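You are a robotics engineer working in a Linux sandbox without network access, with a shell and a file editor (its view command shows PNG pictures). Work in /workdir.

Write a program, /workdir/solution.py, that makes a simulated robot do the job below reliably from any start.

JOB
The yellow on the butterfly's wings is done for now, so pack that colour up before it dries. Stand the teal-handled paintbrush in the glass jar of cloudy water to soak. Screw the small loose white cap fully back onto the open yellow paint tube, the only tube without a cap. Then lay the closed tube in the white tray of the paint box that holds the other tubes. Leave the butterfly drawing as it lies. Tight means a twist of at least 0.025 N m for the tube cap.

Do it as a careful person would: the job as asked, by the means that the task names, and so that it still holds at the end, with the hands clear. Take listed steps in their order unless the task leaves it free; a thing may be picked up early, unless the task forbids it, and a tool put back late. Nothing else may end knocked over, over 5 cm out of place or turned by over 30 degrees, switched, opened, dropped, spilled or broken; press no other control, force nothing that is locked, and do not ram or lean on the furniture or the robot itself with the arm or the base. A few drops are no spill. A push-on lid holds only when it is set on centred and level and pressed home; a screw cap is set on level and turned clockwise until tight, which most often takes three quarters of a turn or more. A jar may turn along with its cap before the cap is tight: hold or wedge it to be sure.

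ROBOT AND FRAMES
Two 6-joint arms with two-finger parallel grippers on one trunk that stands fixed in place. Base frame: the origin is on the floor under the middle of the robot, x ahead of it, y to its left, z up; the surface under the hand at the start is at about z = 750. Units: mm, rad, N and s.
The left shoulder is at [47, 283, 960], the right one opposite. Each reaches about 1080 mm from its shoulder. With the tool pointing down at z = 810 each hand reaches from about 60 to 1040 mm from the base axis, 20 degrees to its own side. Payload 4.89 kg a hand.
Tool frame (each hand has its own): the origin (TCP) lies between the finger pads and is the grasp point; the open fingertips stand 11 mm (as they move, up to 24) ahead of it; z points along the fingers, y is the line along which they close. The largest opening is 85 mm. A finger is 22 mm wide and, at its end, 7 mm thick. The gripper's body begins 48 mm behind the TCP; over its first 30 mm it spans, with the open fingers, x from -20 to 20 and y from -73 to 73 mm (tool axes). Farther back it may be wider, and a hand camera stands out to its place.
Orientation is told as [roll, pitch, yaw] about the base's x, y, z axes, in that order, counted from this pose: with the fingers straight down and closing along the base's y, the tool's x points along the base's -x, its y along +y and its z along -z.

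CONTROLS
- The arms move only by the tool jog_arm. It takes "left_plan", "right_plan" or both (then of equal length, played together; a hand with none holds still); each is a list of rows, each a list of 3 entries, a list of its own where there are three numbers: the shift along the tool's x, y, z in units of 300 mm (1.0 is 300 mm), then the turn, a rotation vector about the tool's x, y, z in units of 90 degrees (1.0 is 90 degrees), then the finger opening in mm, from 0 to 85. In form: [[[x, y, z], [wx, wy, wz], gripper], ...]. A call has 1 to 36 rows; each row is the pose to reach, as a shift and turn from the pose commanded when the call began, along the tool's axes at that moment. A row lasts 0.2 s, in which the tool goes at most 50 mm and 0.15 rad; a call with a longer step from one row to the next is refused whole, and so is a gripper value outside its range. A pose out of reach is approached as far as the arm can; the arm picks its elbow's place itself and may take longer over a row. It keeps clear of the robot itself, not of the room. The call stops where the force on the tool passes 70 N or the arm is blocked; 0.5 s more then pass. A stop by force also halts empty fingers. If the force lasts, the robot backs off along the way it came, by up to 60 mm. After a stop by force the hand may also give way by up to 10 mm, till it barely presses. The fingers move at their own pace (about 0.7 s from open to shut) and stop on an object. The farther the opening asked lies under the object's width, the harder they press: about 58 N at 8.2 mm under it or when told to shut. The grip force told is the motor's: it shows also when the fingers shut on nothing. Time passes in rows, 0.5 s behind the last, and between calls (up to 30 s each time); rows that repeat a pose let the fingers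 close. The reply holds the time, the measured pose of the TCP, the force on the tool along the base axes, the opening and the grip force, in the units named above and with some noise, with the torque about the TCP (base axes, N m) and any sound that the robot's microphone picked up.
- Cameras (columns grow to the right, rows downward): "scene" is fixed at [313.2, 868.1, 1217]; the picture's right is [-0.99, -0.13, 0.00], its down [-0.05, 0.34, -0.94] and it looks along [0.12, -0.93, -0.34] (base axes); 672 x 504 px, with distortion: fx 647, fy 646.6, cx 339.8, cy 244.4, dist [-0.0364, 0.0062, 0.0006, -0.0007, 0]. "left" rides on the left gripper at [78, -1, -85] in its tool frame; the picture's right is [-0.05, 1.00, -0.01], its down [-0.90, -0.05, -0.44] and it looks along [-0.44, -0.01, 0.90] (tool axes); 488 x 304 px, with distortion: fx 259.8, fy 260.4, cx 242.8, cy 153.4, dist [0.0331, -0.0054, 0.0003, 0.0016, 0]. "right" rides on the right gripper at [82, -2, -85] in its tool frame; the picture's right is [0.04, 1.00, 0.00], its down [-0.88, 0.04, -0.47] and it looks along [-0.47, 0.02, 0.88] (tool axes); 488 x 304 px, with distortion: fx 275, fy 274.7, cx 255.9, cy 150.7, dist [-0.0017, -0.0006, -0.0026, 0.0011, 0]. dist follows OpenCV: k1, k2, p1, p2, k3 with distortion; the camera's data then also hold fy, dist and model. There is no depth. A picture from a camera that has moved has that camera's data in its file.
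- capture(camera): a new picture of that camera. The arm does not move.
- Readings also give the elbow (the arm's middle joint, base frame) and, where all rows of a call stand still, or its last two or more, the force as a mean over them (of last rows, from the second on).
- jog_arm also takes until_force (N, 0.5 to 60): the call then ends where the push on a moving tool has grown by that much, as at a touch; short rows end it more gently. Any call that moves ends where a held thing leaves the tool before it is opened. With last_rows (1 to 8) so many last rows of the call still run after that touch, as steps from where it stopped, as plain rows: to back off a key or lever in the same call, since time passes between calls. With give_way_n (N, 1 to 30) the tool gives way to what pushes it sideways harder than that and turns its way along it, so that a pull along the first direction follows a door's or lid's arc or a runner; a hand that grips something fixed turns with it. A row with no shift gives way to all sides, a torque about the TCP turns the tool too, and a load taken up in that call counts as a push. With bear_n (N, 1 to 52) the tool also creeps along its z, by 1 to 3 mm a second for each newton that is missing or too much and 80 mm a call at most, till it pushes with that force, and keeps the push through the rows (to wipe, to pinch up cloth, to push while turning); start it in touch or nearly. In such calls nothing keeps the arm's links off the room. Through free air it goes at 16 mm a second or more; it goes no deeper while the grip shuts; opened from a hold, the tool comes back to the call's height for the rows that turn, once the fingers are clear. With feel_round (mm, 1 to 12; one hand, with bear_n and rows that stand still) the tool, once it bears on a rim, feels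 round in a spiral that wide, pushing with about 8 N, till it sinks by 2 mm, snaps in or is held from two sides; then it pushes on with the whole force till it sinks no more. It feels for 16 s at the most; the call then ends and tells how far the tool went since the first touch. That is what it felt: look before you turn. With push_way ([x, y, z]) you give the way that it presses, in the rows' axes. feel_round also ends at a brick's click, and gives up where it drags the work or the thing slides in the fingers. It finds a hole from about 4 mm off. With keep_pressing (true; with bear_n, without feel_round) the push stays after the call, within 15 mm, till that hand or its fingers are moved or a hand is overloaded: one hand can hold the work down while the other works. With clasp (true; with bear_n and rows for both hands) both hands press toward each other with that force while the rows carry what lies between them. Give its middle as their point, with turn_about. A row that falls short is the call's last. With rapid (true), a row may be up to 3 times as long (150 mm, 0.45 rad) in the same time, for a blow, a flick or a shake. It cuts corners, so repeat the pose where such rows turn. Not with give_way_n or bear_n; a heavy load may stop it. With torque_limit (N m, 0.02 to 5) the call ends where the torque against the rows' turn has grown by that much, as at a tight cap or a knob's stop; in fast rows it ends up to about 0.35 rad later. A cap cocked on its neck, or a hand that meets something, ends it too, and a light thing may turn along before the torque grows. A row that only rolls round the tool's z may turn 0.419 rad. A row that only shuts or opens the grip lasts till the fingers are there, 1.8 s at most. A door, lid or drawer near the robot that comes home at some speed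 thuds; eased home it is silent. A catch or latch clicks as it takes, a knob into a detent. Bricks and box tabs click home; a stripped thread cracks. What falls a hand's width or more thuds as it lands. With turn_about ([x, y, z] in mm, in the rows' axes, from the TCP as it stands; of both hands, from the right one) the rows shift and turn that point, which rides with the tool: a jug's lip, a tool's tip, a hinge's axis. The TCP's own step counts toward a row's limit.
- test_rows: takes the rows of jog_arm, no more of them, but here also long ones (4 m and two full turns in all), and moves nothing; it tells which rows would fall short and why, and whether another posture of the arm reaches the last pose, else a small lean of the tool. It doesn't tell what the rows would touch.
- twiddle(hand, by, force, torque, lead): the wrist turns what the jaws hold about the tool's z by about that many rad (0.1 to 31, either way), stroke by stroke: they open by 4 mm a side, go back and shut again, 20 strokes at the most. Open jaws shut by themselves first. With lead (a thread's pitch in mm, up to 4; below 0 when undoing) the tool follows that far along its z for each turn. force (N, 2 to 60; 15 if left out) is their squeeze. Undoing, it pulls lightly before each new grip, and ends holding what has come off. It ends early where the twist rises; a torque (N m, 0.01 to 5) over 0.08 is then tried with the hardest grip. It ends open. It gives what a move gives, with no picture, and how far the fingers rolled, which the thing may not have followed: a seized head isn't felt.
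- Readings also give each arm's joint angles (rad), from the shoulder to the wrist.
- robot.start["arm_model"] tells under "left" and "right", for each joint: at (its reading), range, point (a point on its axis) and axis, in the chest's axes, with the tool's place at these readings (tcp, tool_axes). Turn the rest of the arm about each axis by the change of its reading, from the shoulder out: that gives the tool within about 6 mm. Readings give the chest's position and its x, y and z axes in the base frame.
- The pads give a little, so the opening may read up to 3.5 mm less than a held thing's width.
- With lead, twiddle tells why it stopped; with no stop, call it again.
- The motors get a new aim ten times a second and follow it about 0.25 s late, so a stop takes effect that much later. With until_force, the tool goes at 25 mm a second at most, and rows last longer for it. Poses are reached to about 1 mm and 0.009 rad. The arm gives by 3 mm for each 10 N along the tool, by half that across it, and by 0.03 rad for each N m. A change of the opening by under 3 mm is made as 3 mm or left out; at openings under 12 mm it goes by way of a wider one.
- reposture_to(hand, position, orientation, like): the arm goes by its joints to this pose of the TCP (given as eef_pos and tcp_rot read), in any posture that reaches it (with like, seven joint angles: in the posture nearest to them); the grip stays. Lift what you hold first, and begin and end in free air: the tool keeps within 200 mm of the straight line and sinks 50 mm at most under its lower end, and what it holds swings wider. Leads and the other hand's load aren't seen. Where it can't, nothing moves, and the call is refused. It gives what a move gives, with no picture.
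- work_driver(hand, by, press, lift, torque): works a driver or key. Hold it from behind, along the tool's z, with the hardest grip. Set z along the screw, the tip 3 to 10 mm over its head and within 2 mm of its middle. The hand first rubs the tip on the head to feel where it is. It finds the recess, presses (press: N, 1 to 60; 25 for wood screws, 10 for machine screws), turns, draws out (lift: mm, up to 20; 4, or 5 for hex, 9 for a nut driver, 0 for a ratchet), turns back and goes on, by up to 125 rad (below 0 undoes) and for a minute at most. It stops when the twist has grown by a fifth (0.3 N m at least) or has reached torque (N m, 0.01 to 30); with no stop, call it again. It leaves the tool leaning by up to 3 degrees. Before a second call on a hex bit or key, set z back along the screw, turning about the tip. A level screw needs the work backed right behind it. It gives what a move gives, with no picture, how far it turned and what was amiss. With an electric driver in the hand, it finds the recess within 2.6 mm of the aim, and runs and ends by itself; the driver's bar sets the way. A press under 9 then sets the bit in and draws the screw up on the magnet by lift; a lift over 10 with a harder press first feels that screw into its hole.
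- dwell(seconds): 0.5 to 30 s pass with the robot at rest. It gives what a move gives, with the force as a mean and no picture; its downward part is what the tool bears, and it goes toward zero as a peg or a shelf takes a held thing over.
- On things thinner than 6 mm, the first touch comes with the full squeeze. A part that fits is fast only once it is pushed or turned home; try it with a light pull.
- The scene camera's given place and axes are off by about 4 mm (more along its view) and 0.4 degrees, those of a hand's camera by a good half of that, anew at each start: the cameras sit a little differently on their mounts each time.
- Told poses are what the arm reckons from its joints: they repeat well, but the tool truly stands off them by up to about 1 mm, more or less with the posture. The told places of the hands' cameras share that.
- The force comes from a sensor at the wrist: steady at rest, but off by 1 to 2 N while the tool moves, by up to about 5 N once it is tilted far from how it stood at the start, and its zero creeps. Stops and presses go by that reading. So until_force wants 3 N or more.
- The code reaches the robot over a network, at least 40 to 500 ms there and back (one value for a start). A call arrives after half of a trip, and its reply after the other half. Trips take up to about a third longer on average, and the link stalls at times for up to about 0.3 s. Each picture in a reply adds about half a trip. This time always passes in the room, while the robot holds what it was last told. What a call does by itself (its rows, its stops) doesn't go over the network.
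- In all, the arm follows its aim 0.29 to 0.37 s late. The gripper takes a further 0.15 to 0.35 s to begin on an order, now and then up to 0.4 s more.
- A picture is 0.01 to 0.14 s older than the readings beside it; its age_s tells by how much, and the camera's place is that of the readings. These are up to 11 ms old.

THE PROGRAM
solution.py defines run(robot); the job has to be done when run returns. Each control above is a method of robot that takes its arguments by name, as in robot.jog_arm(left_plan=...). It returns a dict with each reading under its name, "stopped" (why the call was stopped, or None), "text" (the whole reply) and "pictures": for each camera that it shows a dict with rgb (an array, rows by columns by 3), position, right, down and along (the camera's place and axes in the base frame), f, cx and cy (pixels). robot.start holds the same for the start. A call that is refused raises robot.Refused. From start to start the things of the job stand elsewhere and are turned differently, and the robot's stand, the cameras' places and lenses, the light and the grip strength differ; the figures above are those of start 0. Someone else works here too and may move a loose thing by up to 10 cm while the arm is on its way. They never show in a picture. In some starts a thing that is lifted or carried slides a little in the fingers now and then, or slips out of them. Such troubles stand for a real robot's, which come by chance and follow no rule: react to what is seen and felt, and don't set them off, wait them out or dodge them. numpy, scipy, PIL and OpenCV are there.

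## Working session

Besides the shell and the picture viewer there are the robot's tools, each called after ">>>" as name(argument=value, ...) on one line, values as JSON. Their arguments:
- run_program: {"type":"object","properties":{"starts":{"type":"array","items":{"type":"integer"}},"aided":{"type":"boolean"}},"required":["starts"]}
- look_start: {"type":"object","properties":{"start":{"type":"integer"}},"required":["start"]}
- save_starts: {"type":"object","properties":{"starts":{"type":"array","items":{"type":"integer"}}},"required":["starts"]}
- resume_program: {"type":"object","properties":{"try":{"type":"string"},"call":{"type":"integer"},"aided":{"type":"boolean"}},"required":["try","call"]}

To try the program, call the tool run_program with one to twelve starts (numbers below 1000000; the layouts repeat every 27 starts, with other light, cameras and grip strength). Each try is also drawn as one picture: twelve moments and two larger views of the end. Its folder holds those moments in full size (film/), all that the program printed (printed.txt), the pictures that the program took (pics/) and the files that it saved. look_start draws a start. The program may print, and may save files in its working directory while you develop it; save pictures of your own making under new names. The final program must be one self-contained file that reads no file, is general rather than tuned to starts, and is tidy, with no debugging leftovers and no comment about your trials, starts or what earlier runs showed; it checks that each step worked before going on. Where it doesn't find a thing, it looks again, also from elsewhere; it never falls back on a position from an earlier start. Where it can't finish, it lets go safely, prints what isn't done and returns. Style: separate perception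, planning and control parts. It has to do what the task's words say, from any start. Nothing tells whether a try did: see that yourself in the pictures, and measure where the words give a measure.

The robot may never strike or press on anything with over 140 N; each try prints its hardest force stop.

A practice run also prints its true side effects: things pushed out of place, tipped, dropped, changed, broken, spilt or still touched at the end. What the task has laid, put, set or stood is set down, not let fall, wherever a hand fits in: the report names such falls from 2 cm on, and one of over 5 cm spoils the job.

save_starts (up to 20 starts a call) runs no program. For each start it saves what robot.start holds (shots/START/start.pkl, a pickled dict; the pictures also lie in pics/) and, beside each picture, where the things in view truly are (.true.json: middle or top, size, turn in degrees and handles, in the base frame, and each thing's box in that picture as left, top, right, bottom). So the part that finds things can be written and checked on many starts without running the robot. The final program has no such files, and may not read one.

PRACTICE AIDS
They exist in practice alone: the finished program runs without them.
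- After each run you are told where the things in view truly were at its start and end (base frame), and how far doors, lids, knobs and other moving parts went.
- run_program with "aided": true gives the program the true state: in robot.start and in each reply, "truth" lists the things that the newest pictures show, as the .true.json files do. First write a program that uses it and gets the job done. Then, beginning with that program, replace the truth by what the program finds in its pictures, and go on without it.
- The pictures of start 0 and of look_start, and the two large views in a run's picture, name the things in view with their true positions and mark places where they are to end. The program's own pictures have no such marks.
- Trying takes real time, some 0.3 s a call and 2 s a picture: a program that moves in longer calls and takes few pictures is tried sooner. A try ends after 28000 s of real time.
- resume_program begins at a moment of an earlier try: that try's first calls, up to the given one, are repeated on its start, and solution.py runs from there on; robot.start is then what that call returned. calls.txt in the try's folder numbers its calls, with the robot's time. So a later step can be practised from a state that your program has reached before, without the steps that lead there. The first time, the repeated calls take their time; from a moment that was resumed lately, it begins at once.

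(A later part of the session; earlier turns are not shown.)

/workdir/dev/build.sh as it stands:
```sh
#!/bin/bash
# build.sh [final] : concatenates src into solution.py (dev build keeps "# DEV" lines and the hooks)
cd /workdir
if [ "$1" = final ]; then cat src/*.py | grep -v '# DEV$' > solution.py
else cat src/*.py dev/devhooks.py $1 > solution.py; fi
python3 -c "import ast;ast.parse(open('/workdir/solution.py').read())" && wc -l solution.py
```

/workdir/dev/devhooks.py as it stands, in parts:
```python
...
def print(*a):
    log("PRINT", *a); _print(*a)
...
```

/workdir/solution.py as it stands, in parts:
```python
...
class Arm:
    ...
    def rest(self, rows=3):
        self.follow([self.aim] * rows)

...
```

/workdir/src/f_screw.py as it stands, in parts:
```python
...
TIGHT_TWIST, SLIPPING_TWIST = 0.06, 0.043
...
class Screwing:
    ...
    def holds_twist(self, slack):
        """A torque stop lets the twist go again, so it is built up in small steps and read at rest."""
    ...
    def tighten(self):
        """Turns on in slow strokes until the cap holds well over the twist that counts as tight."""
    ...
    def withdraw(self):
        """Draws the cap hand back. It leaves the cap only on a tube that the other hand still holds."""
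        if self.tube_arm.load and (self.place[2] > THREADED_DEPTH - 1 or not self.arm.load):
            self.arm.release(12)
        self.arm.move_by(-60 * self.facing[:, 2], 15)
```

>>> run_program(starts=[85,95])

```text
start 85: the program ran to its end; ended at 761 s after 371 calls; force stops 0; side effects: none; picture: runs/035_start85/film.png
truly, at the start (base frame, mm): teal paintbrush middle [535.0, 237.0, 756.0], turned 2.0 degrees; water jar middle [414.0, 106.0, 798.0], turned 10.0 degrees; lemon yellow paint tube middle [496.0, -15.0, 757.0], turned -89.0 degrees; moulded tube tray middle [910.0, -307.0, 759.0], turned -89.0 degrees; butterfly drawing middle [826.0, -77.0, 753.0], its own corners [[676.0, 25.0, 753.0], [680.0, -185.0, 753.0], [976.0, -180.0, 753.0], [973.0, 30.0, 753.0]], 100% lying open; paint-stained palette middle [712.0, -326.0, 761.0], turned -77.0 degrees; mixing dish middle [722.0, -497.0, 763.0], turned -65.0 degrees; tube cap middle [835.0, -373.0, 762.0], turned 91.0 degrees; tube cap middle [834.0, -356.0, 762.0], turned 91.0 degrees; tube cap middle [834.0, -339.0, 762.0], turned 91.0 degrees; tube cap middle [834.0, -322.0, 762.0], turned 91.0 degrees; tube cap middle [833.0, -305.0, 762.0], turned 91.0 degrees; empty zinc white paint tube middle [871.0, -373.0, 761.0], turned 91.0 degrees; tube cap middle [833.0, -288.0, 762.0], turned 91.0 degrees; ivory black paint tube middle [870.0, -356.0, 762.0], turned 91.0 degrees; mauve paint tube middle [870.0, -339.0, 762.0], turned 91.0 degrees
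truly, at the end (base frame, mm): teal paintbrush middle [404.0, 127.0, 840.0], turned 33.0 degrees; water jar middle [414.0, 106.0, 798.0], turned 10.0 degrees; lemon yellow paint tube middle [953.0, -234.0, 761.0], turned 91.0 degrees; moulded tube tray middle [910.0, -307.0, 759.0], turned -89.0 degrees; butterfly drawing middle [826.0, -77.0, 753.0], its own corners [[676.0, 25.0, 753.0], [680.0, -185.0, 753.0], [976.0, -180.0, 753.0], [973.0, 30.0, 753.0]], 100% lying open; colour test sheet middle [702.0, 319.0, 753.0], its own corners [[588.0, 379.0, 753.0], [608.0, 232.0, 753.0], [816.0, 259.0, 753.0], [797.0, 406.0, 753.0]], 100% lying open; eraser middle [649.0, 203.0, 758.0], turned -112.0 degrees; paint-stained palette middle [712.0, -326.0, 761.0], turned -77.0 degrees; ruler middle [706.0, 498.0, 754.0], turned 14.0 degrees; mixing dish middle [722.0, -497.0, 763.0], turned -65.0 degrees
Setback: the cap has shifted in the fingers.

start 95: the program ran to its end; ended at 532 s after 252 calls; force stops 0; side effects: none; picture: runs/035_start95/film.png
truly, at the start (base frame, mm): teal paintbrush middle [487.0, 229.0, 751.0], turned -3.0 degrees; water jar middle [330.0, 427.0, 793.0], turned 2.0 degrees; lemon yellow paint tube middle [426.0, -18.0, 752.0], turned -94.0 degrees; moulded tube tray middle [812.0, -346.0, 754.0], turned -94.0 degrees; butterfly drawing middle [749.0, -110.0, 748.0], its own corners [[608.0, 6.0, 748.0], [593.0, -204.0, 748.0], [889.0, -225.0, 748.0], [905.0, -16.0, 748.0]], 100% lying open; tube cap middle [422.0, -119.0, 753.0], turned -97.0 degrees; paint-stained palette middle [621.0, -342.0, 756.0], turned -114.0 degrees; tube cap middle [741.0, -269.0, 757.0], turned 86.0 degrees; tube cap middle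 [739.0, -286.0, 757.0], turned 86.0 degrees; colour test sheet middle [661.0, 296.0, 748.0], its own corners [[553.0, 366.0, 748.0], [559.0, 218.0, 748.0], [769.0, 227.0, 748.0], [763.0, 374.0, 748.0]], 100% lying open; tube cap middle [737.0, -303.0, 757.0], turned 86.0 degrees; tube cap middle [737.0, -320.0, 757.0], turned 86.0 degrees; crimson lake paint tube middle [778.0, -272.0, 757.0], turned 86.0 degrees; scarlet lake paint tube middle [775.0, -289.0, 757.0], turned 86.0 degrees; tube cap middle [735.0, -337.0, 757.0], turned 86.0 degrees; eraser middle [553.0, 167.0, 753.0], turned -98.0 degrees
truly, at the end (base frame, mm): teal paintbrush middle [323.0, 448.0, 835.0], turned 28.0 degrees; water jar middle [330.0, 427.0, 793.0], turned 2.0 degrees; lemon yellow paint tube middle [859.0, -276.0, 757.0], turned 89.0 degrees; moulded tube tray middle [812.0, -346.0, 754.0], turned -94.0 degrees; butterfly drawing middle [749.0, -110.0, 748.0], its own corners [[608.0, 6.0, 748.0], [593.0, -204.0, 748.0], [889.0, -225.0, 748.0], [905.0, -16.0, 748.0]], 100% lying open; paint-stained palette middle [621.0, -342.0, 756.0], turned -114.0 degrees; mixing dish middle [591.0, -512.0, 758.0], turned -66.0 degrees; colour test sheet middle [661.0, 296.0, 748.0], its own corners [[553.0, 366.0, 748.0], [559.0, 218.0, 748.0], [769.0, 227.0, 748.0], [763.0, 374.0, 748.0]], 100% lying open; eraser middle [553.0, 167.0, 753.0], turned -98.0 degrees; tube cap middle [731.0, -388.0, 757.0], turned 86.0 degrees; tube cap middle [731.0, -405.0, 757.0], turned 86.0 degrees; tube cap middle [733.0, -371.0, 757.0], turned 86.0 degrees; tube cap middle [735.0, -354.0, 757.0], turned 86.0 degrees; ruler middle [683.0, 531.0, 749.0], turned 2.0 degrees; tube cap middle [735.0, -337.0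, 757.0], turned 86.0 degrees; tube cap middle [737.0, -320.0, 757.0], turned 86.0 degrees
```

View /workdir/runs/035_start85/film.png

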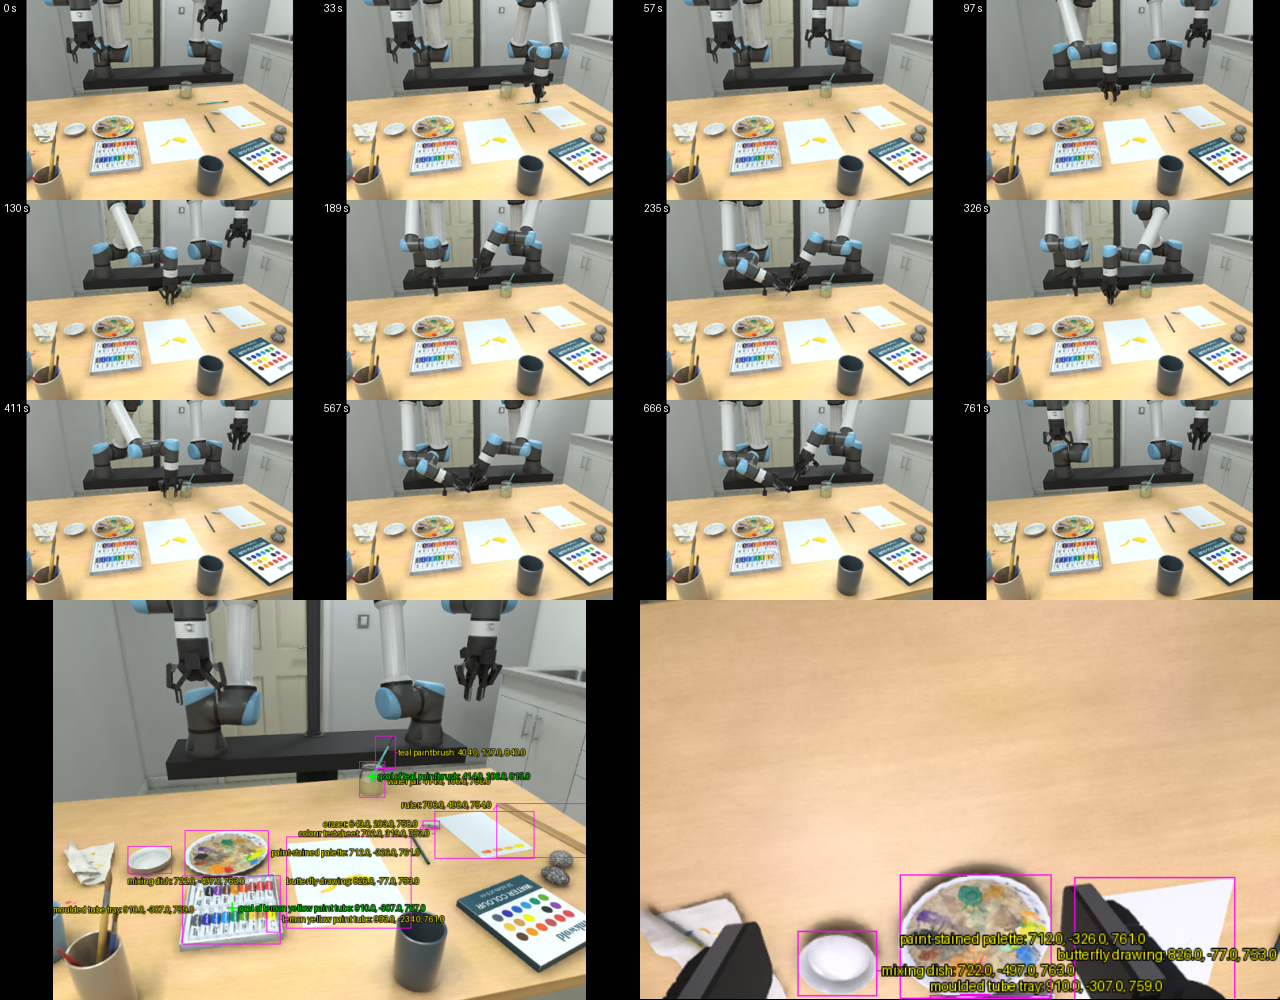

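```bash
cd /workdir && ls runs/035_start85 runs/035_start85/film; ls runs/035_start85/pics | grep png | tr '\n' ' '; echo; sed -n 1,5p runs/035_start85/calls.txt; tail -5 runs/035_start85/calls.txt
```

```text
runs/035_start85:
calls.txt
film
film.png
pics
printed.txt
solution.py

runs/035_start85/film:
00_0s.png
01_33s.png
02_57s.png
03_97s.png
04_130s.png
05_189s.png
06_235s.png
07_326s.png
08_411s.png
09_567s.png
10_666s.png
11_761s.png
000_left.png 000_right.png 000_scene.png 002_left.png 005_left.png 007_left.png 010_left.png 012_left.png 028_scene.png 029_left.png 031_scene.png 039_left.png 041_left.png 045_right.png 048_right.png 051_right.png 054_right.png 056_right.png 059_right.png 062_right.png 064_right.png 067_right.png 069_right.png 072_right.png 100_left.png 102_left.png 105_left.png 124_right.png 126_right.png 129_right.png 132_left.png 134_left.png 137_left.png 139_left.png 172_right.png 174_right.png 176_right.png 180_left.png 182_left.png 184_left.png 186_left.png 208_right.png 211_right.png 213_right.png 215_right.png 217_right.png 220_right.png 222_right.png 224_right.png 226_right.png 228_right.png 231_right.png 251_left.png 253_left.png 256_left.png 273_right.png 275_right.png 277_right.png 280_left.png 283_left.png 285_left.png 287_left.png 377_right.png 379_right.png 381_right.png 383_right.png 386_right.png 387_right.png 389_right.png 406_right.png 416_right.png 
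1 2.5 s jog_arm
2 2.8 s capture
3 5.5 s jog_arm
4 5.8 s capture
5 8.4 s jog_arm
367 752.5 s capture
368 754.3 s jog_arm
369 756.0 s jog_arm
370 757.0 s jog_arm
371 760.9 s jog_arm
```

```bash
cd /workdir && grep -n "holds_twist" -A16 src/f_screw.py | sed -n 1,60p; grep -n "screwing.tighten" -B8 -A8 src/h_job.py; grep -n "holds_twist\|tighten" dev/*.py
```

```text
167:    def holds_twist(self, slack):
168-        """A torque stop lets the twist go again, so it is built up in small steps and read at rest."""
169-        twists = []
170-        while len(twists) < 8 and self.roll < self.last_roll - 0.05:
171-            self.go(self.place, self.roll + 0.05)
172-            twists.append(self.twist() - slack)
173-            self.state(f"twist {twists[-1]:.3f} at {self.roll - self.first_roll:.2f}")  # DEV
174-            if twists[-1] > TIGHT_TWIST:
175-                return True
176-        return sum(twist > SLIPPING_TWIST for twist in twists) >= 3
177-
178-    def tighten(self):
179-        """Turns on in slow strokes until the cap holds well over the twist that counts as tight."""
180-        lead = THREAD_PITCH / (2 * np.pi) * Z
181-        for _ in range(3):
182-            slack = self.regrip()
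183-            self.arm.firm_up(2 * FIRM_SQUEEZE, 2)
--
191:                if self.holds_twist(slack):
192-                    return
193-        raise Setback("the cap did not come tight")
194-
195-    def withdraw(self):
196-        """Draws the cap hand back. It leaves the cap only on a tube that the other hand still holds."""
197-        if self.tube_arm.load and (self.place[2] > THREADED_DEPTH - 1 or not self.arm.load):
198-            self.arm.release(12)
199-        self.arm.move_by(-60 * self.facing[:, 2], 15)
200-
201-
180-    roll = right.load.pose.roll
181-    neck = hold_up(bench, tube_axis_point(TUBE_NECK, roll), tube_slope(roll))
182-    screwing = Screwing(left, right, facing_axes(tube_slope(roll)), neck)
183-    try:
184-        if cap:
185-            screwing.start_thread()
186-        else:
187-            screwing.reach_over_cap()
188:        screwing.tighten()
189-    finally:
190-        screwing.withdraw()
191-    right.look()  # DEV
192-    bench.set_aside(left)
193-    bench.put_down(right, right.load.turned_round() + [right.load.home])
194-
195-
196-# ---- The tube goes into the tray ----
```

```bash
cd /workdir && python - <<'E'
import re
p='src/f_screw.py'; s=open(p).read()
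s=s.replace('''    def holds_twist(self, slack):
        """A torque stop lets the twist go again, so it is built up in small steps and read at rest."""
''','''    def tight_twist(self, slack):
        """The twist that the cap holds, or None if it is not tight.

        A torque stop lets the twist go again, so it is built up in small steps and read at rest.
        """
''')
s=s.replace('''                return True
        return sum(twist > SLIPPING_TWIST for twist in twists) >= 3
''','''                return twists[-1]
        return max(twists) if sum(twist > SLIPPING_TWIST for twist in twists) >= 3 else None
''')
s=s.replace('''        """Turns on in slow strokes until the cap holds well over the twist that counts as tight."""''','''        """Turns on in slow strokes until the cap is tight, and returns the twist that it then holds."""''')
s=s.replace('''                if self.holds_twist(slack):
                    return
''','''                twist = self.tight_twist(slack)
                if twist:
                    return twist
''')
open(p,'w').write(s)
p='src/h_job.py'; s=open(p).read()
s=s.replace('''        screwing.tighten()
''','''        print(f"The cap is tight: it holds a twist of {screwing.tighten():.3f} N m.")
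''')
open(p,'w').write(s)
E
python - <<'E'
p='/workdir/src/h_job.py'; s=open(p).read()
s=s.replace('''        print(f"The cap is tight: it holds a twist of {screwing.tighten():.3f} N m.")
    finally:
        screwing.withdraw()
''','''        twist = screwing.tighten()
    finally:
        screwing.withdraw()
    print(f"The cap is tight: it holds a twist of {twist:.3f} N m.")
''')
open(p,'w').write(s)
E
dev/build.sh final; python -m py_compile solution.py && awk 'length>120' solution.py; grep -n "tight_twist" -A16 solution.py | sed -n 1,50p; grep -n "screwing.tighten" -A6 solution.py
```

```text
1721 solution.py
1207:    def tight_twist(self, slack):
1208-        """The twist that the cap holds, or None if it is not tight.
1209-
1210-        A torque stop lets the twist go again, so it is built up in small steps and read at rest.
1211-        """
1212-        twists = []
1213-        while len(twists) < 8 and self.roll < self.last_roll - 0.05:
1214-            self.go(self.place, self.roll + 0.05)
1215-            twists.append(self.twist() - slack)
1216-            if twists[-1] > TIGHT_TWIST:
1217-                return twists[-1]
1218-        return max(twists) if sum(twist > SLIPPING_TWIST for twist in twists) >= 3 else None
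1219-
1220-    def tighten(self):
1221-        """Turns on in slow strokes until the cap is tight, and returns the twist that it then holds."""
1222-        lead = THREAD_PITCH / (2 * np.pi) * Z
1223-        for _ in range(3):
--
1232:                twist = self.tight_twist(slack)
1233-                if twist:
1234-                    return twist
1235-        raise Setback("the cap did not come tight")
1236-
1237-    def withdraw(self):
1238-        """Draws the cap hand back. It leaves the cap only on a tube that the other hand still holds."""
1239-        if self.tube_arm.load and (self.place[2] > THREADED_DEPTH - 1 or not self.arm.load):
1240-            self.arm.release(12)
1241-        self.arm.move_by(-60 * self.facing[:, 2], 15)
1242-
1243-
1244-# ---- Looking, picking and placing ----
1245-
1246-NOMINAL_TABLE = 750.0
1247-SURVEY_HEIGHT, CRUISE_HEIGHT = 310.0, 65.0
1248-
1619:        twist = screwing.tighten()
1620-    finally:
1621-        screwing.withdraw()
1622-    print(f"The cap is tight: it holds a twist of {twist:.3f} N m.")
1623-    bench.set_aside(left)
1624-    bench.put_down(right, right.load.turned_round() + [right.load.home])
1625-
```

>>> run_program(starts=[17,18,19,20,21,22,23,24,25,26])

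```text
start 17: the program ran to its end; ended at 655 s after 344 calls; force stops 0; side effects: none; picture: runs/036_start17/film.png
truly, at the start (base frame, mm): teal paintbrush middle [553.0, 207.0, 753.0], turned -2.0 degrees; water jar middle [472.0, 471.0, 796.0], turned 70.0 degrees; lemon yellow paint tube middle [493.0, -42.0, 754.0], turned -95.0 degrees; moulded tube tray middle [880.0, -367.0, 757.0], turned -94.0 degrees; butterfly drawing middle [816.0, -130.0, 750.0], its own corners [[675.0, -16.0, 751.0], [661.0, -225.0, 751.0], [957.0, -245.0, 751.0], [971.0, -36.0, 751.0]], 100% lying open; tube cap middle [506.0, -135.0, 756.0], turned -75.0 degrees; eraser middle [632.0, 137.0, 755.0], turned -110.0 degrees; paint-stained palette middle [681.0, -362.0, 758.0], turned -57.0 degrees; colour test sheet middle [726.0, 275.0, 750.0], its own corners [[618.0, 344.0, 751.0], [625.0, 196.0, 751.0], [835.0, 206.0, 751.0], [828.0, 354.0, 751.0]], 100% lying open
truly, at the end (base frame, mm): teal paintbrush middle [470.0, 493.0, 837.0], turned 3.0 degrees; water jar middle [472.0, 471.0, 796.0], turned 70.0 degrees; lemon yellow paint tube middle [928.0, -298.0, 760.0], turned 87.0 degrees; moulded tube tray middle [880.0, -367.0, 757.0], turned -94.0 degrees; butterfly drawing middle [816.0, -130.0, 750.0], its own corners [[675.0, -16.0, 751.0], [661.0, -225.0, 751.0], [957.0, -245.0, 751.0], [971.0, -36.0, 751.0]], 100% lying open; paint-stained palette middle [681.0, -362.0, 758.0], turned -57.0 degrees; colour test sheet middle [726.0, 275.0, 750.0], its own corners [[618.0, 344.0, 751.0], [625.0, 196.0, 751.0], [835.0, 206.0, 751.0], [828.0, 354.0, 751.0]], 100% lying open; eraser middle [632.0, 137.0, 755.0], turned -110.0 degrees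; mixing dish middle [732.0, -544.0, 760.0], turned -69.0 degrees; ruler middle [764.0, 461.0, 751.0], turned 17.0 degrees
Setback: the right hand has no clear way.
The cap is tight: it holds a twist of 0.108 N m.

start 18: the program ran to its end; ended at 647 s after 319 calls; force stops 0; side effects: none; picture: runs/036_start18/film.png
truly, at the start (base frame, mm): teal paintbrush middle [490.0, 295.0, 751.0], turned 6.0 degrees; water jar middle [328.0, 109.0, 793.0], turned -166.0 degrees; lemon yellow paint tube middle [467.0, 41.0, 752.0], turned -85.0 degrees; moulded tube tray middle [900.0, -223.0, 755.0], turned -85.0 degrees; butterfly drawing middle [801.0, 1.0, 748.0], its own corners [[645.0, 94.0, 749.0], [662.0, -116.0, 749.0], [958.0, -91.0, 749.0], [941.0, 118.0, 749.0]], 100% lying open; tube cap middle [499.0, -50.0, 754.0], turned -53.0 degrees; eraser middle [565.0, 251.0, 753.0], turned -92.0 degrees; paint-stained palette middle [706.0, -250.0, 756.0], turned -55.0 degrees; colour test sheet middle [652.0, 389.0, 748.0], its own corners [[534.0, 441.0, 749.0], [563.0, 296.0, 749.0], [769.0, 337.0, 749.0], [740.0, 482.0, 749.0]], 100% lying open; sketching pencil middle [702.0, 203.0, 751.0], turned -90.0 degrees; tube cap middle [819.0, -157.0, 757.0], turned 95.0 degrees; tube cap middle [819.0, -174.0, 757.0], turned 95.0 degrees
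truly, at the end (base frame, mm): teal paintbrush middle [318.0, 129.0, 835.0], turned 22.0 degrees; water jar middle [328.0, 109.0, 793.0], turned -166.0 degrees; lemon yellow paint tube middle [938.0, -147.0, 757.0], turned 96.0 degrees; moulded tube tray middle [900.0, -223.0, 755.0], turned -85.0 degrees; butterfly drawing middle [801.0, 1.0, 748.0], its own corners [[645.0, 94.0, 749.0], [662.0, -116.0, 749.0], [958.0, -91.0, 749.0], [941.0, 118.0, 749.0]], 100% lying open; eraser middle [565.0, 251.0, 753.0], turned -92.0 degrees; colour test sheet middle [652.0, 389.0, 748.0], its own corners [[534.0, 441.0, 749.0], [563.0, 296.0, 749.0], [769.0, 337.0, 749.0], [740.0, 482.0, 749.0]], 100% lying open; paint-stained palette middle [706.0, -250.0, 756.0], turned -55.0 degrees; ruler middle [640.0, 617.0, 749.0], turned 9.0 degrees; sketching pencil middle [702.0, 203.0, 751.0], turned -90.0 degrees; mixing dish middle [770.0, -413.0, 758.0], turned -125.0 degrees; cotton rag middle [714.0, -573.0, 753.0], its own corners [[628.0, -538.0, 748.0], [638.0, -642.0, 768.0], [777.0, -571.0, 762.0], [787.0, -498.0, 749.0]], 53% lying open
Setback: the right arm stopped on its way: stopped in row 5 (right hand): the held thing left the tool; the commanded pose is now the measured one.
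The cap is tight: it holds a twist of 0.105 N m.

start 19: the program ran to its end; ended at 459 s after 236 calls; force stops 0; side effects: none; picture: runs/036_start19/film.png
truly, at the start (base frame, mm): teal paintbrush middle [522.0, 207.0, 756.0], turned -2.0 degrees; water jar middle [406.0, 249.0, 799.0], turned -89.0 degrees; lemon yellow paint tube middle [464.0, -41.0, 757.0], turned -93.0 degrees; moulded tube tray middle [856.0, -363.0, 760.0], turned -93.0 degrees; butterfly drawing middle [789.0, -127.0, 753.0], its own corners [[647.0, -14.0, 754.0], [635.0, -224.0, 754.0], [931.0, -241.0, 754.0], [943.0, -31.0, 754.0]], 100% lying open; eraser middle [579.0, 161.0, 758.0], turned -88.0 degrees; paint-stained palette middle [666.0, -359.0, 761.0], turned -84.0 degrees; tube cap middle [782.0, -304.0, 762.0], turned 87.0 degrees; tube cap middle [784.0, -287.0, 762.0], turned 87.0 degrees; tube cap middle [781.0, -321.0, 762.0], turned 87.0 degrees; tube cap middle [780.0, -338.0, 762.0], turned 87.0 degrees; tube cap middle [779.0, -355.0, 762.0], turned 87.0 degrees; tube cap middle [779.0, -372.0, 762.0], turned 87.0 degrees; colour test sheet middle [695.0, 277.0, 753.0], its own corners [[586.0, 345.0, 754.0], [594.0, 198.0, 754.0], [804.0, 209.0, 754.0], [796.0, 357.0, 754.0]], 100% lying open; scarlet lake paint tube middle [818.0, -306.0, 762.0], turned 87.0 degrees; crimson lake paint tube middle [820.0, -289.0, 762.0], turned 87.0 degrees
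truly, at the end (base frame, mm): teal paintbrush middle [399.0, 271.0, 841.0], turned 15.0 degrees; water jar middle [406.0, 249.0, 799.0], turned -89.0 degrees; lemon yellow paint tube middle [902.0, -293.0, 763.0], turned 86.0 degrees; moulded tube tray middle [856.0, -363.0, 760.0], turned -93.0 degrees; butterfly drawing middle [789.0, -127.0, 753.0], its own corners [[647.0, -14.0, 754.0], [635.0, -224.0, 754.0], [931.0, -241.0, 754.0], [943.0, -31.0, 754.0]], 100% lying open; paint-stained palette middle [666.0, -359.0, 761.0], turned -84.0 degrees; eraser middle [579.0, 161.0, 758.0], turned -88.0 degrees; colour test sheet middle [695.0, 277.0, 753.0], its own corners [[586.0, 345.0, 754.0], [594.0, 198.0, 754.0], [804.0, 209.0, 754.0], [796.0, 357.0, 754.0]], 100% lying open; mixing dish middle [695.0, -548.0, 763.0], turned -73.0 degrees; tube cap middle [776.0, -406.0, 762.0], turned 87.0 degrees; tube cap middle [777.0, -389.0, 762.0], turned 87.0 degrees; tube cap middle [776.0, -423.0, 762.0], turned 87.0 degrees; tube cap middle [779.0, -372.0, 762.0], turned 87.0 degrees; tube cap middle [779.0, -355.0, 762.0], turned 87.0 degrees; tube cap middle [780.0, -338.0, 762.0], turned 87.0 degrees
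The cap is tight: it holds a twist of 0.084 N m.

start 20: the program ran to its end; ended at 495 s after 248 calls; force stops 0; side effects: none; picture: runs/036_start20/film.png
truly, at the start (base frame, mm): teal paintbrush middle [533.0, 216.0, 758.0], turned -4.0 degrees; water jar middle [366.0, 376.0, 800.0], turned -59.0 degrees; lemon yellow paint tube middle [467.0, -28.0, 759.0], turned -93.0 degrees; moulded tube tray middle [849.0, -364.0, 761.0], turned -95.0 degrees; butterfly drawing middle [789.0, -126.0, 755.0], its own corners [[651.0, -9.0, 755.0], [632.0, -218.0, 755.0], [928.0, -244.0, 755.0], [947.0, -35.0, 755.0]], 100% lying open; colour test sheet middle [708.0, 281.0, 755.0], its own corners [[601.0, 352.0, 755.0], [605.0, 204.0, 755.0], [815.0, 210.0, 755.0], [811.0, 357.0, 755.0]], 100% lying open; eraser middle [577.0, 149.0, 760.0], turned -61.0 degrees; paint-stained palette middle [647.0, -368.0, 763.0], turned -87.0 degrees; sketching pencil middle [726.0, 89.0, 758.0], turned -100.0 degrees; tube cap middle [472.0, -122.0, 760.0], turned -73.0 degrees; ruler middle [799.0, 492.0, 756.0], turned -5.0 degrees
truly, at the end (base frame, mm): teal paintbrush middle [359.0, 393.0, 843.0], turned 18.0 degrees; water jar middle [368.0, 372.0, 800.0], turned -59.0 degrees; lemon yellow paint tube middle [898.0, -295.0, 764.0], turned 85.0 degrees; moulded tube tray middle [849.0, -364.0, 761.0], turned -95.0 degrees; butterfly drawing middle [789.0, -126.0, 755.0], its own corners [[651.0, -9.0, 755.0], [632.0, -218.0, 755.0], [928.0, -244.0, 755.0], [947.0, -35.0, 755.0]], 100% lying open; paint-stained palette middle [647.0, -368.0, 763.0], turned -87.0 degrees; mixing dish middle [630.0, -547.0, 765.0], turned -111.0 degrees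; eraser middle [577.0, 149.0, 760.0], turned -61.0 degrees; colour test sheet middle [708.0, 281.0, 755.0], its own corners [[601.0, 352.0, 755.0], [605.0, 204.0, 755.0], [815.0, 210.0, 755.0], [811.0, 357.0, 755.0]], 100% lying open; tube cap middle [768.0, -405.0, 764.0], turned 85.0 degrees; tube cap middle [769.0, -388.0, 764.0], turned 85.0 degrees; tube cap middle [767.0, -422.0, 764.0], turned 85.0 degrees; tube cap middle [772.0, -371.0, 764.0], turned 85.0 degrees; tube cap middle [772.0, -353.0, 764.0], turned 85.0 degrees; tube cap middle [774.0, -337.0, 764.0], turned 85.0 degrees; tube cap middle [775.0, -319.0, 764.0], turned 85.0 degrees
The cap is tight: it holds a twist of 0.124 N m.

start 21: the program ran to its end; ended at 432 s after 230 calls; force stops 0; side effects: none; picture: runs/036_start21/film.png
truly, at the start (base frame, mm): teal paintbrush middle [571.0, 255.0, 748.0], turned -2.0 degrees; water jar middle [479.0, 367.0, 791.0], turned -126.0 degrees; lemon yellow paint tube middle [512.0, 9.0, 750.0], turned -90.0 degrees; moulded tube tray middle [904.0, -315.0, 752.0], turned -93.0 degrees; butterfly drawing middle [838.0, -80.0, 745.0], its own corners [[696.0, 33.0, 746.0], [684.0, -176.0, 746.0], [980.0, -193.0, 746.0], [992.0, 16.0, 746.0]], 100% lying open; tube cap middle [518.0, -81.0, 751.0], turned -91.0 degrees; eraser middle [705.0, 200.0, 751.0], turned -89.0 degrees; colour test sheet middle [744.0, 325.0, 745.0], its own corners [[635.0, 393.0, 746.0], [643.0, 245.0, 746.0], [853.0, 257.0, 746.0], [845.0, 404.0, 746.0]], 100% lying open; paint-stained palette middle [702.0, -318.0, 754.0], turned -94.0 degrees; sketching pencil middle [768.0, 134.0, 749.0], turned -98.0 degrees
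truly, at the end (base frame, mm): teal paintbrush middle [476.0, 390.0, 833.0], turned 1.0 degrees; water jar middle [479.0, 367.0, 791.0], turned -126.0 degrees; lemon yellow paint tube middle [949.0, -246.0, 756.0], turned 87.0 degrees; moulded tube tray middle [904.0, -315.0, 752.0], turned -93.0 degrees; butterfly drawing middle [838.0, -80.0, 745.0], its own corners [[696.0, 33.0, 746.0], [684.0, -176.0, 746.0], [980.0, -193.0, 746.0], [992.0, 16.0, 746.0]], 100% lying open; mixing dish middle [667.0, -484.0, 756.0], turned -61.0 degrees; paint-stained palette middle [702.0, -318.0, 754.0], turned -94.0 degrees; colour test sheet middle [744.0, 325.0, 745.0], its own corners [[635.0, 393.0, 746.0], [643.0, 245.0, 746.0], [853.0, 257.0, 746.0], [845.0, 404.0, 746.0]], 100% lying open; eraser middle [705.0, 200.0, 751.0], turned -89.0 degrees
The cap is tight: it holds a twist of 0.093 N m.

start 22: the program ran to its end; ended at 702 s after 334 calls; force stops 0; side effects: none; picture: runs/036_start22/film.png
truly, at the start (base frame, mm): teal paintbrush middle [503.0, 246.0, 749.0], turned -5.0 degrees; water jar middle [355.0, 263.0, 792.0], turned 9.0 degrees; lemon yellow paint tube middle [431.0, 0.0, 751.0], turned -98.0 degrees; moulded tube tray middle [804.0, -342.0, 753.0], turned -96.0 degrees; butterfly drawing middle [751.0, -103.0, 746.0], its own corners [[615.0, 18.0, 747.0], [591.0, -191.0, 747.0], [887.0, -224.0, 747.0], [910.0, -16.0, 747.0]], 100% lying open; eraser middle [554.0, 176.0, 752.0], turned -112.0 degrees; colour test sheet middle [679.0, 306.0, 746.0], its own corners [[574.0, 380.0, 747.0], [574.0, 232.0, 747.0], [784.0, 232.0, 747.0], [784.0, 380.0, 747.0]], 100% lying open; sketching pencil middle [693.0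, 114.0, 750.0], turned -101.0 degrees; tube cap middle [423.0, -95.0, 752.0], turned -97.0 degrees; paint-stained palette middle [606.0, -340.0, 755.0], turned -144.0 degrees; tube cap middle [737.0, -262.0, 755.0], turned 83.0 degrees; tube cap middle [734.0, -279.0, 755.0], turned 84.0 degrees; tube cap middle [732.0, -296.0, 755.0], turned 84.0 degrees; tube cap middle [730.0, -313.0, 755.0], turned 83.0 degrees
truly, at the end (base frame, mm): teal paintbrush middle [347.0, 284.0, 834.0], turned 29.0 degrees; water jar middle [355.0, 263.0, 792.0], turned 9.0 degrees; lemon yellow paint tube middle [855.0, -275.0, 756.0], turned 84.0 degrees; moulded tube tray middle [804.0, -342.0, 753.0], turned -96.0 degrees; butterfly drawing middle [751.0, -103.0, 746.0], its own corners [[615.0, 18.0, 747.0], [591.0, -191.0, 747.0], [887.0, -224.0, 747.0], [910.0, -16.0, 747.0]], 100% lying open; paint-stained palette middle [606.0, -340.0, 755.0], turned -144.0 degrees; eraser middle [554.0, 176.0, 752.0], turned -112.0 degrees; colour test sheet middle [679.0, 306.0, 746.0], its own corners [[574.0, 380.0, 747.0], [574.0, 232.0, 747.0], [784.0, 232.0, 747.0], [784.0, 380.0, 747.0]], 100% lying open; mixing dish middle [676.0, -503.0, 757.0], turned -71.0 degrees; tube cap middle [721.0, -398.0, 755.0], turned 84.0 degrees; tube cap middle [722.0, -381.0, 755.0], turned 84.0 degrees; tube cap middle [724.0, -364.0, 755.0], turned 84.0 degrees; tube cap middle [727.0, -347.0, 755.0], turned 83.0 degrees; tube cap middle [728.0, -330.0, 755.0], turned 84.0 degrees; tube cap middle [730.0, -313.0, 755.0], turned 83.0 degrees; cotton rag middle [553.0, -650.0, 751.0], its own corners [[476.0, -599.0, 747.0], [466.0, -702.0, 767.0], [616.0, -661.0, 760.0], [640.0, -590.0, 747.0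]], 53% lying open
Setback: the cap has shifted in the fingers.
The cap is tight: it holds a twist of 0.116 N m.

start 23: the program ran to its end; ended at 470 s after 235 calls; force stops 0; side effects: none; picture: runs/036_start23/film.png
truly, at the start (base frame, mm): teal paintbrush middle [540.0, 203.0, 761.0], turned 178.0 degrees; water jar middle [342.0, 386.0, 804.0], turned 106.0 degrees; lemon yellow paint tube middle [464.0, -43.0, 763.0], turned -95.0 degrees; moulded tube tray middle [844.0, -379.0, 765.0], turned -95.0 degrees; butterfly drawing middle [786.0, -141.0, 758.0], its own corners [[648.0, -23.0, 759.0], [628.0, -232.0, 759.0], [924.0, -260.0, 759.0], [944.0, -51.0, 759.0]], 100% lying open; paint-stained palette middle [653.0, -369.0, 767.0], turned -81.0 degrees; eraser middle [616.0, 155.0, 763.0], turned -86.0 degrees; tube cap middle [479.0, -139.0, 764.0], turned -70.0 degrees; tube cap middle [775.0, -300.0, 767.0], turned 85.0 degrees; tube cap middle [772.0, -317.0, 767.0], turned 85.0 degrees; tube cap middle [770.0, -334.0, 767.0], turned 85.0 degrees; tube cap middle [770.0, -351.0, 767.0], turned 85.0 degrees; tube cap middle [767.0, -368.0, 767.0], turned 85.0 degrees; tube cap middle [767.0, -385.0, 767.0], turned 85.0 degrees; crimson lake paint tube middle [812.0, -304.0, 767.0], turned 85.0 degrees; scarlet lake paint tube middle [808.0, -321.0, 767.0], turned 85.0 degrees
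truly, at the end (base frame, mm): teal paintbrush middle [333.0, 406.0, 846.0], turned 135.0 degrees; water jar middle [342.0, 386.0, 804.0], turned 106.0 degrees; lemon yellow paint tube middle [893.0, -311.0, 767.0], turned 85.0 degrees; moulded tube tray middle [844.0, -379.0, 765.0], turned -95.0 degrees; butterfly drawing middle [786.0, -141.0, 758.0], its own corners [[648.0, -23.0, 759.0], [628.0, -232.0, 759.0], [924.0, -260.0, 759.0], [944.0, -51.0, 759.0]], 100% lying open; paint-stained palette middle [653.0, -369.0, 767.0], turned -81.0 degrees; mixing dish middle [627.0, -560.0, 769.0], turned -124.0 degrees; ruler middle [712.0, 452.0, 759.0], turned -1.0 degrees; eraser middle [616.0, 155.0, 763.0], turned -86.0 degrees; colour test sheet middle [707.0, 267.0, 758.0], its own corners [[601.0, 339.0, 759.0], [604.0, 191.0, 759.0], [813.0, 195.0, 759.0], [811.0, 343.0, 759.0]], 100% lying open; tube cap middle [763.0, -419.0, 767.0], turned 85.0 degrees; tube cap middle [764.0, -402.0, 767.0], turned 85.0 degrees; tube cap middle [762.0, -436.0, 767.0], turned 85.0 degrees; tube cap middle [767.0, -385.0, 767.0], turned 85.0 degrees; tube cap middle [767.0, -368.0, 767.0], turned 85.0 degrees; tube cap middle [770.0, -351.0, 767.0], turned 85.0 degrees
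The cap is tight: it holds a twist of 0.095 N m.

start 24: the program ran to its end; ended at 427 s after 248 calls; force stops 0; side effects: none; picture: runs/036_start24/film.png
truly, at the start (base frame, mm): teal paintbrush middle [502.0, 254.0, 754.0], turned 5.0 degrees; water jar middle [383.0, 331.0, 796.0], turned 6.0 degrees; lemon yellow paint tube middle [476.0, 0.0, 755.0], turned -85.0 degrees; moulded tube tray middle [905.0, -270.0, 758.0], turned -86.0 degrees; butterfly drawing middle [809.0, -45.0, 751.0], its own corners [[654.0, 50.0, 752.0], [669.0, -160.0, 752.0], [965.0, -139.0, 752.0], [950.0, 70.0, 752.0]], 100% lying open; eraser middle [593.0, 194.0, 756.0], turned -4.0 degrees; colour test sheet middle [665.0, 345.0, 751.0], its own corners [[548.0, 399.0, 752.0], [575.0, 253.0, 752.0], [782.0, 291.0, 752.0], [755.0, 437.0, 752.0]], 100% lying open; tube cap middle [490.0, -107.0, 757.0], turned -140.0 degrees; sketching pencil middle [713.0, 159.0, 754.0], turned -91.0 degrees; paint-stained palette middle [712.0, -291.0, 759.0], turned -36.0 degrees; ruler middle [655.0, 533.0, 752.0], turned 12.0 degrees
truly, at the end (base frame, mm): teal paintbrush middle [376.0, 352.0, 838.0], turned 23.0 degrees; water jar middle [383.0, 331.0, 796.0], turned 6.0 degrees; lemon yellow paint tube middle [942.0, -195.0, 760.0], turned 94.0 degrees; moulded tube tray middle [905.0, -270.0, 758.0], turned -86.0 degrees; butterfly drawing middle [809.0, -45.0, 751.0], its own corners [[654.0, 50.0, 752.0], [669.0, -160.0, 752.0], [965.0, -139.0, 752.0], [950.0, 70.0, 752.0]], 100% lying open; colour test sheet middle [665.0, 345.0, 751.0], its own corners [[548.0, 399.0, 752.0], [575.0, 253.0, 752.0], [782.0, 291.0, 752.0], [755.0, 437.0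, 752.0]], 100% lying open; eraser middle [593.0, 194.0, 756.0], turned -4.0 degrees; ruler middle [655.0, 533.0, 752.0], turned 12.0 degrees; paint-stained palette middle [712.0, -291.0, 759.0], turned -36.0 degrees
The cap is tight: it holds a twist of 0.129 N m.

start 25: the program ran to its end; ended at 433 s after 244 calls; force stops 0; side effects: none; picture: runs/036_start25/film.png
truly, at the start (base frame, mm): teal paintbrush middle [556.0, 187.0, 759.0], turned -2.0 degrees; water jar middle [371.0, 93.0, 802.0], turned 163.0 degrees; lemon yellow paint tube middle [492.0, -57.0, 761.0], turned -91.0 degrees; moulded tube tray middle [878.0, -388.0, 763.0], turned -94.0 degrees; butterfly drawing middle [815.0, -151.0, 756.0], its own corners [[674.0, -36.0, 757.0], [659.0, -245.0, 757.0], [955.0, -267.0, 757.0], [971.0, -57.0, 757.0]], 100% lying open; paint-stained palette middle [686.0, -384.0, 765.0], turned -104.0 degrees; mixing dish middle [660.0, -562.0, 767.0], turned -42.0 degrees; tube cap middle [799.0, -413.0, 765.0], turned 86.0 degrees; tube cap middle [797.0, -430.0, 765.0], turned 86.0 degrees; tube cap middle [801.0, -396.0, 765.0], turned 86.0 degrees; tube cap middle [801.0, -379.0, 765.0], turned 86.0 degrees; tube cap middle [797.0, -447.0, 765.0], turned 86.0 degrees; tube cap middle [803.0, -362.0, 765.0], turned 86.0 degrees; tube cap middle [803.0, -345.0, 765.0], turned 86.0 degrees; tube cap middle [805.0, -327.0, 765.0], turned 86.0 degrees; tube cap middle [808.0, -311.0, 765.0], turned 86.0 degrees
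truly, at the end (base frame, mm): teal paintbrush middle [358.0, 111.0, 844.0], turned 62.0 degrees; water jar middle [371.0, 93.0, 802.0], turned 163.0 degrees; lemon yellow paint tube middle [927.0, -319.0, 766.0], turned 86.0 degrees; moulded tube tray middle [878.0, -388.0, 763.0], turned -94.0 degrees; butterfly drawing middle [815.0, -151.0, 756.0], its own corners [[674.0, -36.0, 757.0], [659.0, -245.0, 757.0], [955.0, -267.0, 757.0], [971.0, -57.0, 757.0]], 100% lying open; paint-stained palette middle [686.0, -384.0, 765.0], turned -104.0 degrees; mixing dish middle [660.0, -562.0, 767.0], turned -42.0 degrees; eraser middle [620.0, 140.0, 761.0], turned -63.0 degrees; colour test sheet middle [727.0, 255.0, 756.0], its own corners [[619.0, 324.0, 757.0], [625.0, 176.0, 757.0], [835.0, 185.0, 757.0], [829.0, 333.0, 757.0]], 100% lying open
The cap is tight: it holds a twist of 0.070 N m.

start 26: the program ran to its end; ended at 1158 s after 549 calls; force stops 0; side effects: none; picture: runs/036_start26/film.png
truly, at the start (base frame, mm): teal paintbrush middle [572.0, 275.0, 760.0], turned -2.0 degrees; water jar middle [421.0, 199.0, 803.0], turned -109.0 degrees; lemon yellow paint tube middle [514.0, 27.0, 762.0], turned -93.0 degrees; moulded tube tray middle [907.0, -294.0, 764.0], turned -93.0 degrees; butterfly drawing middle [840.0, -59.0, 757.0], its own corners [[697.0, 54.0, 758.0], [686.0, -155.0, 758.0], [982.0, -172.0, 758.0], [994.0, 38.0, 758.0]], 100% lying open; eraser middle [631.0, 222.0, 763.0], turned -104.0 degrees; tube cap middle [522.0, -59.0, 763.0], turned -76.0 degrees; paint-stained palette middle [713.0, -293.0, 766.0], turned -94.0 degrees; colour test sheet middle [745.0, 346.0, 757.0], its own corners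 [[636.0, 413.0, 758.0], [644.0, 266.0, 758.0], [854.0, 278.0, 758.0], [845.0, 426.0, 758.0]], 100% lying open; sketching pencil middle [769.0, 155.0, 761.0], turned -98.0 degrees; tube cap middle [833.0, -235.0, 766.0], turned 87.0 degrees; tube cap middle [835.0, -218.0, 766.0], turned 87.0 degrees; tube cap middle [832.0, -252.0, 766.0], turned 87.0 degrees; tube cap middle [832.0, -269.0, 766.0], turned 87.0 degrees; tube cap middle [830.0, -286.0, 766.0], turned 87.0 degrees; tube cap middle [830.0, -303.0, 766.0], turned 87.0 degrees
truly, at the end (base frame, mm): teal paintbrush middle [410.0, 218.0, 845.0], turned 20.0 degrees; water jar middle [421.0, 198.0, 803.0], turned -109.0 degrees; lemon yellow paint tube middle [955.0, -224.0, 766.0], turned 87.0 degrees; moulded tube tray middle [907.0, -294.0, 764.0], turned -93.0 degrees; butterfly drawing middle [840.0, -59.0, 757.0], its own corners [[697.0, 54.0, 758.0], [686.0, -155.0, 758.0], [982.0, -172.0, 758.0], [994.0, 38.0, 758.0]], 100% lying open; eraser middle [631.0, 222.0, 763.0], turned -104.0 degrees; paint-stained palette middle [713.0, -293.0, 766.0], turned -94.0 degrees; colour test sheet middle [745.0, 346.0, 757.0], its own corners [[636.0, 413.0, 758.0], [644.0, 266.0, 758.0], [854.0, 278.0, 758.0], [845.0, 426.0, 758.0]], 100% lying open; cotton rag middle [674.0, -615.0, 762.0], its own corners [[594.0, -570.0, 758.0], [590.0, -673.0, 778.0], [737.0, -623.0, 771.0], [757.0, -551.0, 758.0]], 53% lying open
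Setback: the cap is not in the fingers.
Setback: the cap was coming loose in the fingers.
The cap is tight: it holds a twist of 0.064 N m.
```

```bash
cd /workdir && cp solution.py /tmp/final_036.py && cmp solution.py runs/036_start17/solution.py && ls runs/036_start19/pics | tail -6 && cat runs/036_start19/pics/$(ls runs/036_start19/pics | grep right.json | tail -1) | head -c 900; for s in 17 18 19 20 21 22 23 24 25 26; do echo; echo -n "$s: "; ls runs/036_start$s/pics | grep png | tail -3 | tr '\n' ' '; done
```

```text
244_right.json
244_right.png
261_right.json
261_right.png
271_right.json
271_right.png
{"position": [771.5, -360.4, 1027.8], "right": [0.0142, 0.9997, 0.0185], "down": [0.9215, -0.0203, 0.3879], "along": [0.3881, 0.0115, -0.9216], "f": 240.2, "cx": 229.4, "cy": 161.1, "fy": 239.9, "dist": [0.011, 0.0014, 0.0017, -0.0009, 0], "model": "radial", "age_s": 0.046}
17: 359_right.png 376_right.png 385_right.png 
18: 323_right.png 354_right.png 361_right.png 
19: 244_right.png 261_right.png 271_right.png 
20: 255_right.png 278_right.png 285_right.png 
21: 235_right.png 253_right.png 263_right.png 
22: 350_right.png 369_right.png 378_right.png 
23: 242_right.png 261_right.png 270_right.png 
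24: 242_right.png 272_right.png 282_right.png 
25: 252_right.png 270_right.png 278_right.png 
26: 573_right.png 592_right.png 601_right.png 
```

```bash
cd /workdir && cat > /tmp/chk.py <<'E'
import json, glob, numpy as np, cv2
ends={17:(928,-298,760),18:(938,-147,757),19:(902,-293,763),20:(898,-295,764),21:(949,-246,756),22:(855,-275,756),23:(893,-311,767),24:(942,-195,760),25:(927,-319,766),26:(955,-224,766)}
def proj(c,p):
    l=np.array([c['right'],c['down'],c['along']])@(np.array(p)-c['position'])
    return l[0]/l[2]*c['f']+c['cx'], l[1]/l[2]*c['fy']+c['cy']
tiles=[]
for s,p in ends.items():
    fs=sorted(glob.glob(f'runs/036_start{s}/pics/*_right.png'))
    f=fs[-1]; c=json.load(open(f[:-3]+'json')); im=cv2.imread(f)
    u,v=proj(c,p)
    a=cv2.resize(cv2.getRectSubPix(im,(64,84),(u-10,v+4)),None,fx=4,fy=4,interpolation=cv2.INTER_CUBIC)
    f=fs[-3]; im=cv2.imread(f)
    b=cv2.resize(cv2.getRectSubPix(im,(128,168),(244,170)),None,fx=2,fy=2,interpolation=cv2.INTER_CUBIC)
    t=np.vstack([a,b]); cv2.putText(t,str(s),(4,22),0,0.8,(0,0,255),2); tiles.append(t)
cv2.imwrite('/tmp/a.png',np.vstack([np.hstack(tiles[:5]),np.hstack(tiles[5:])]))
E
python /tmp/chk.py
```

```text
(no output)
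```

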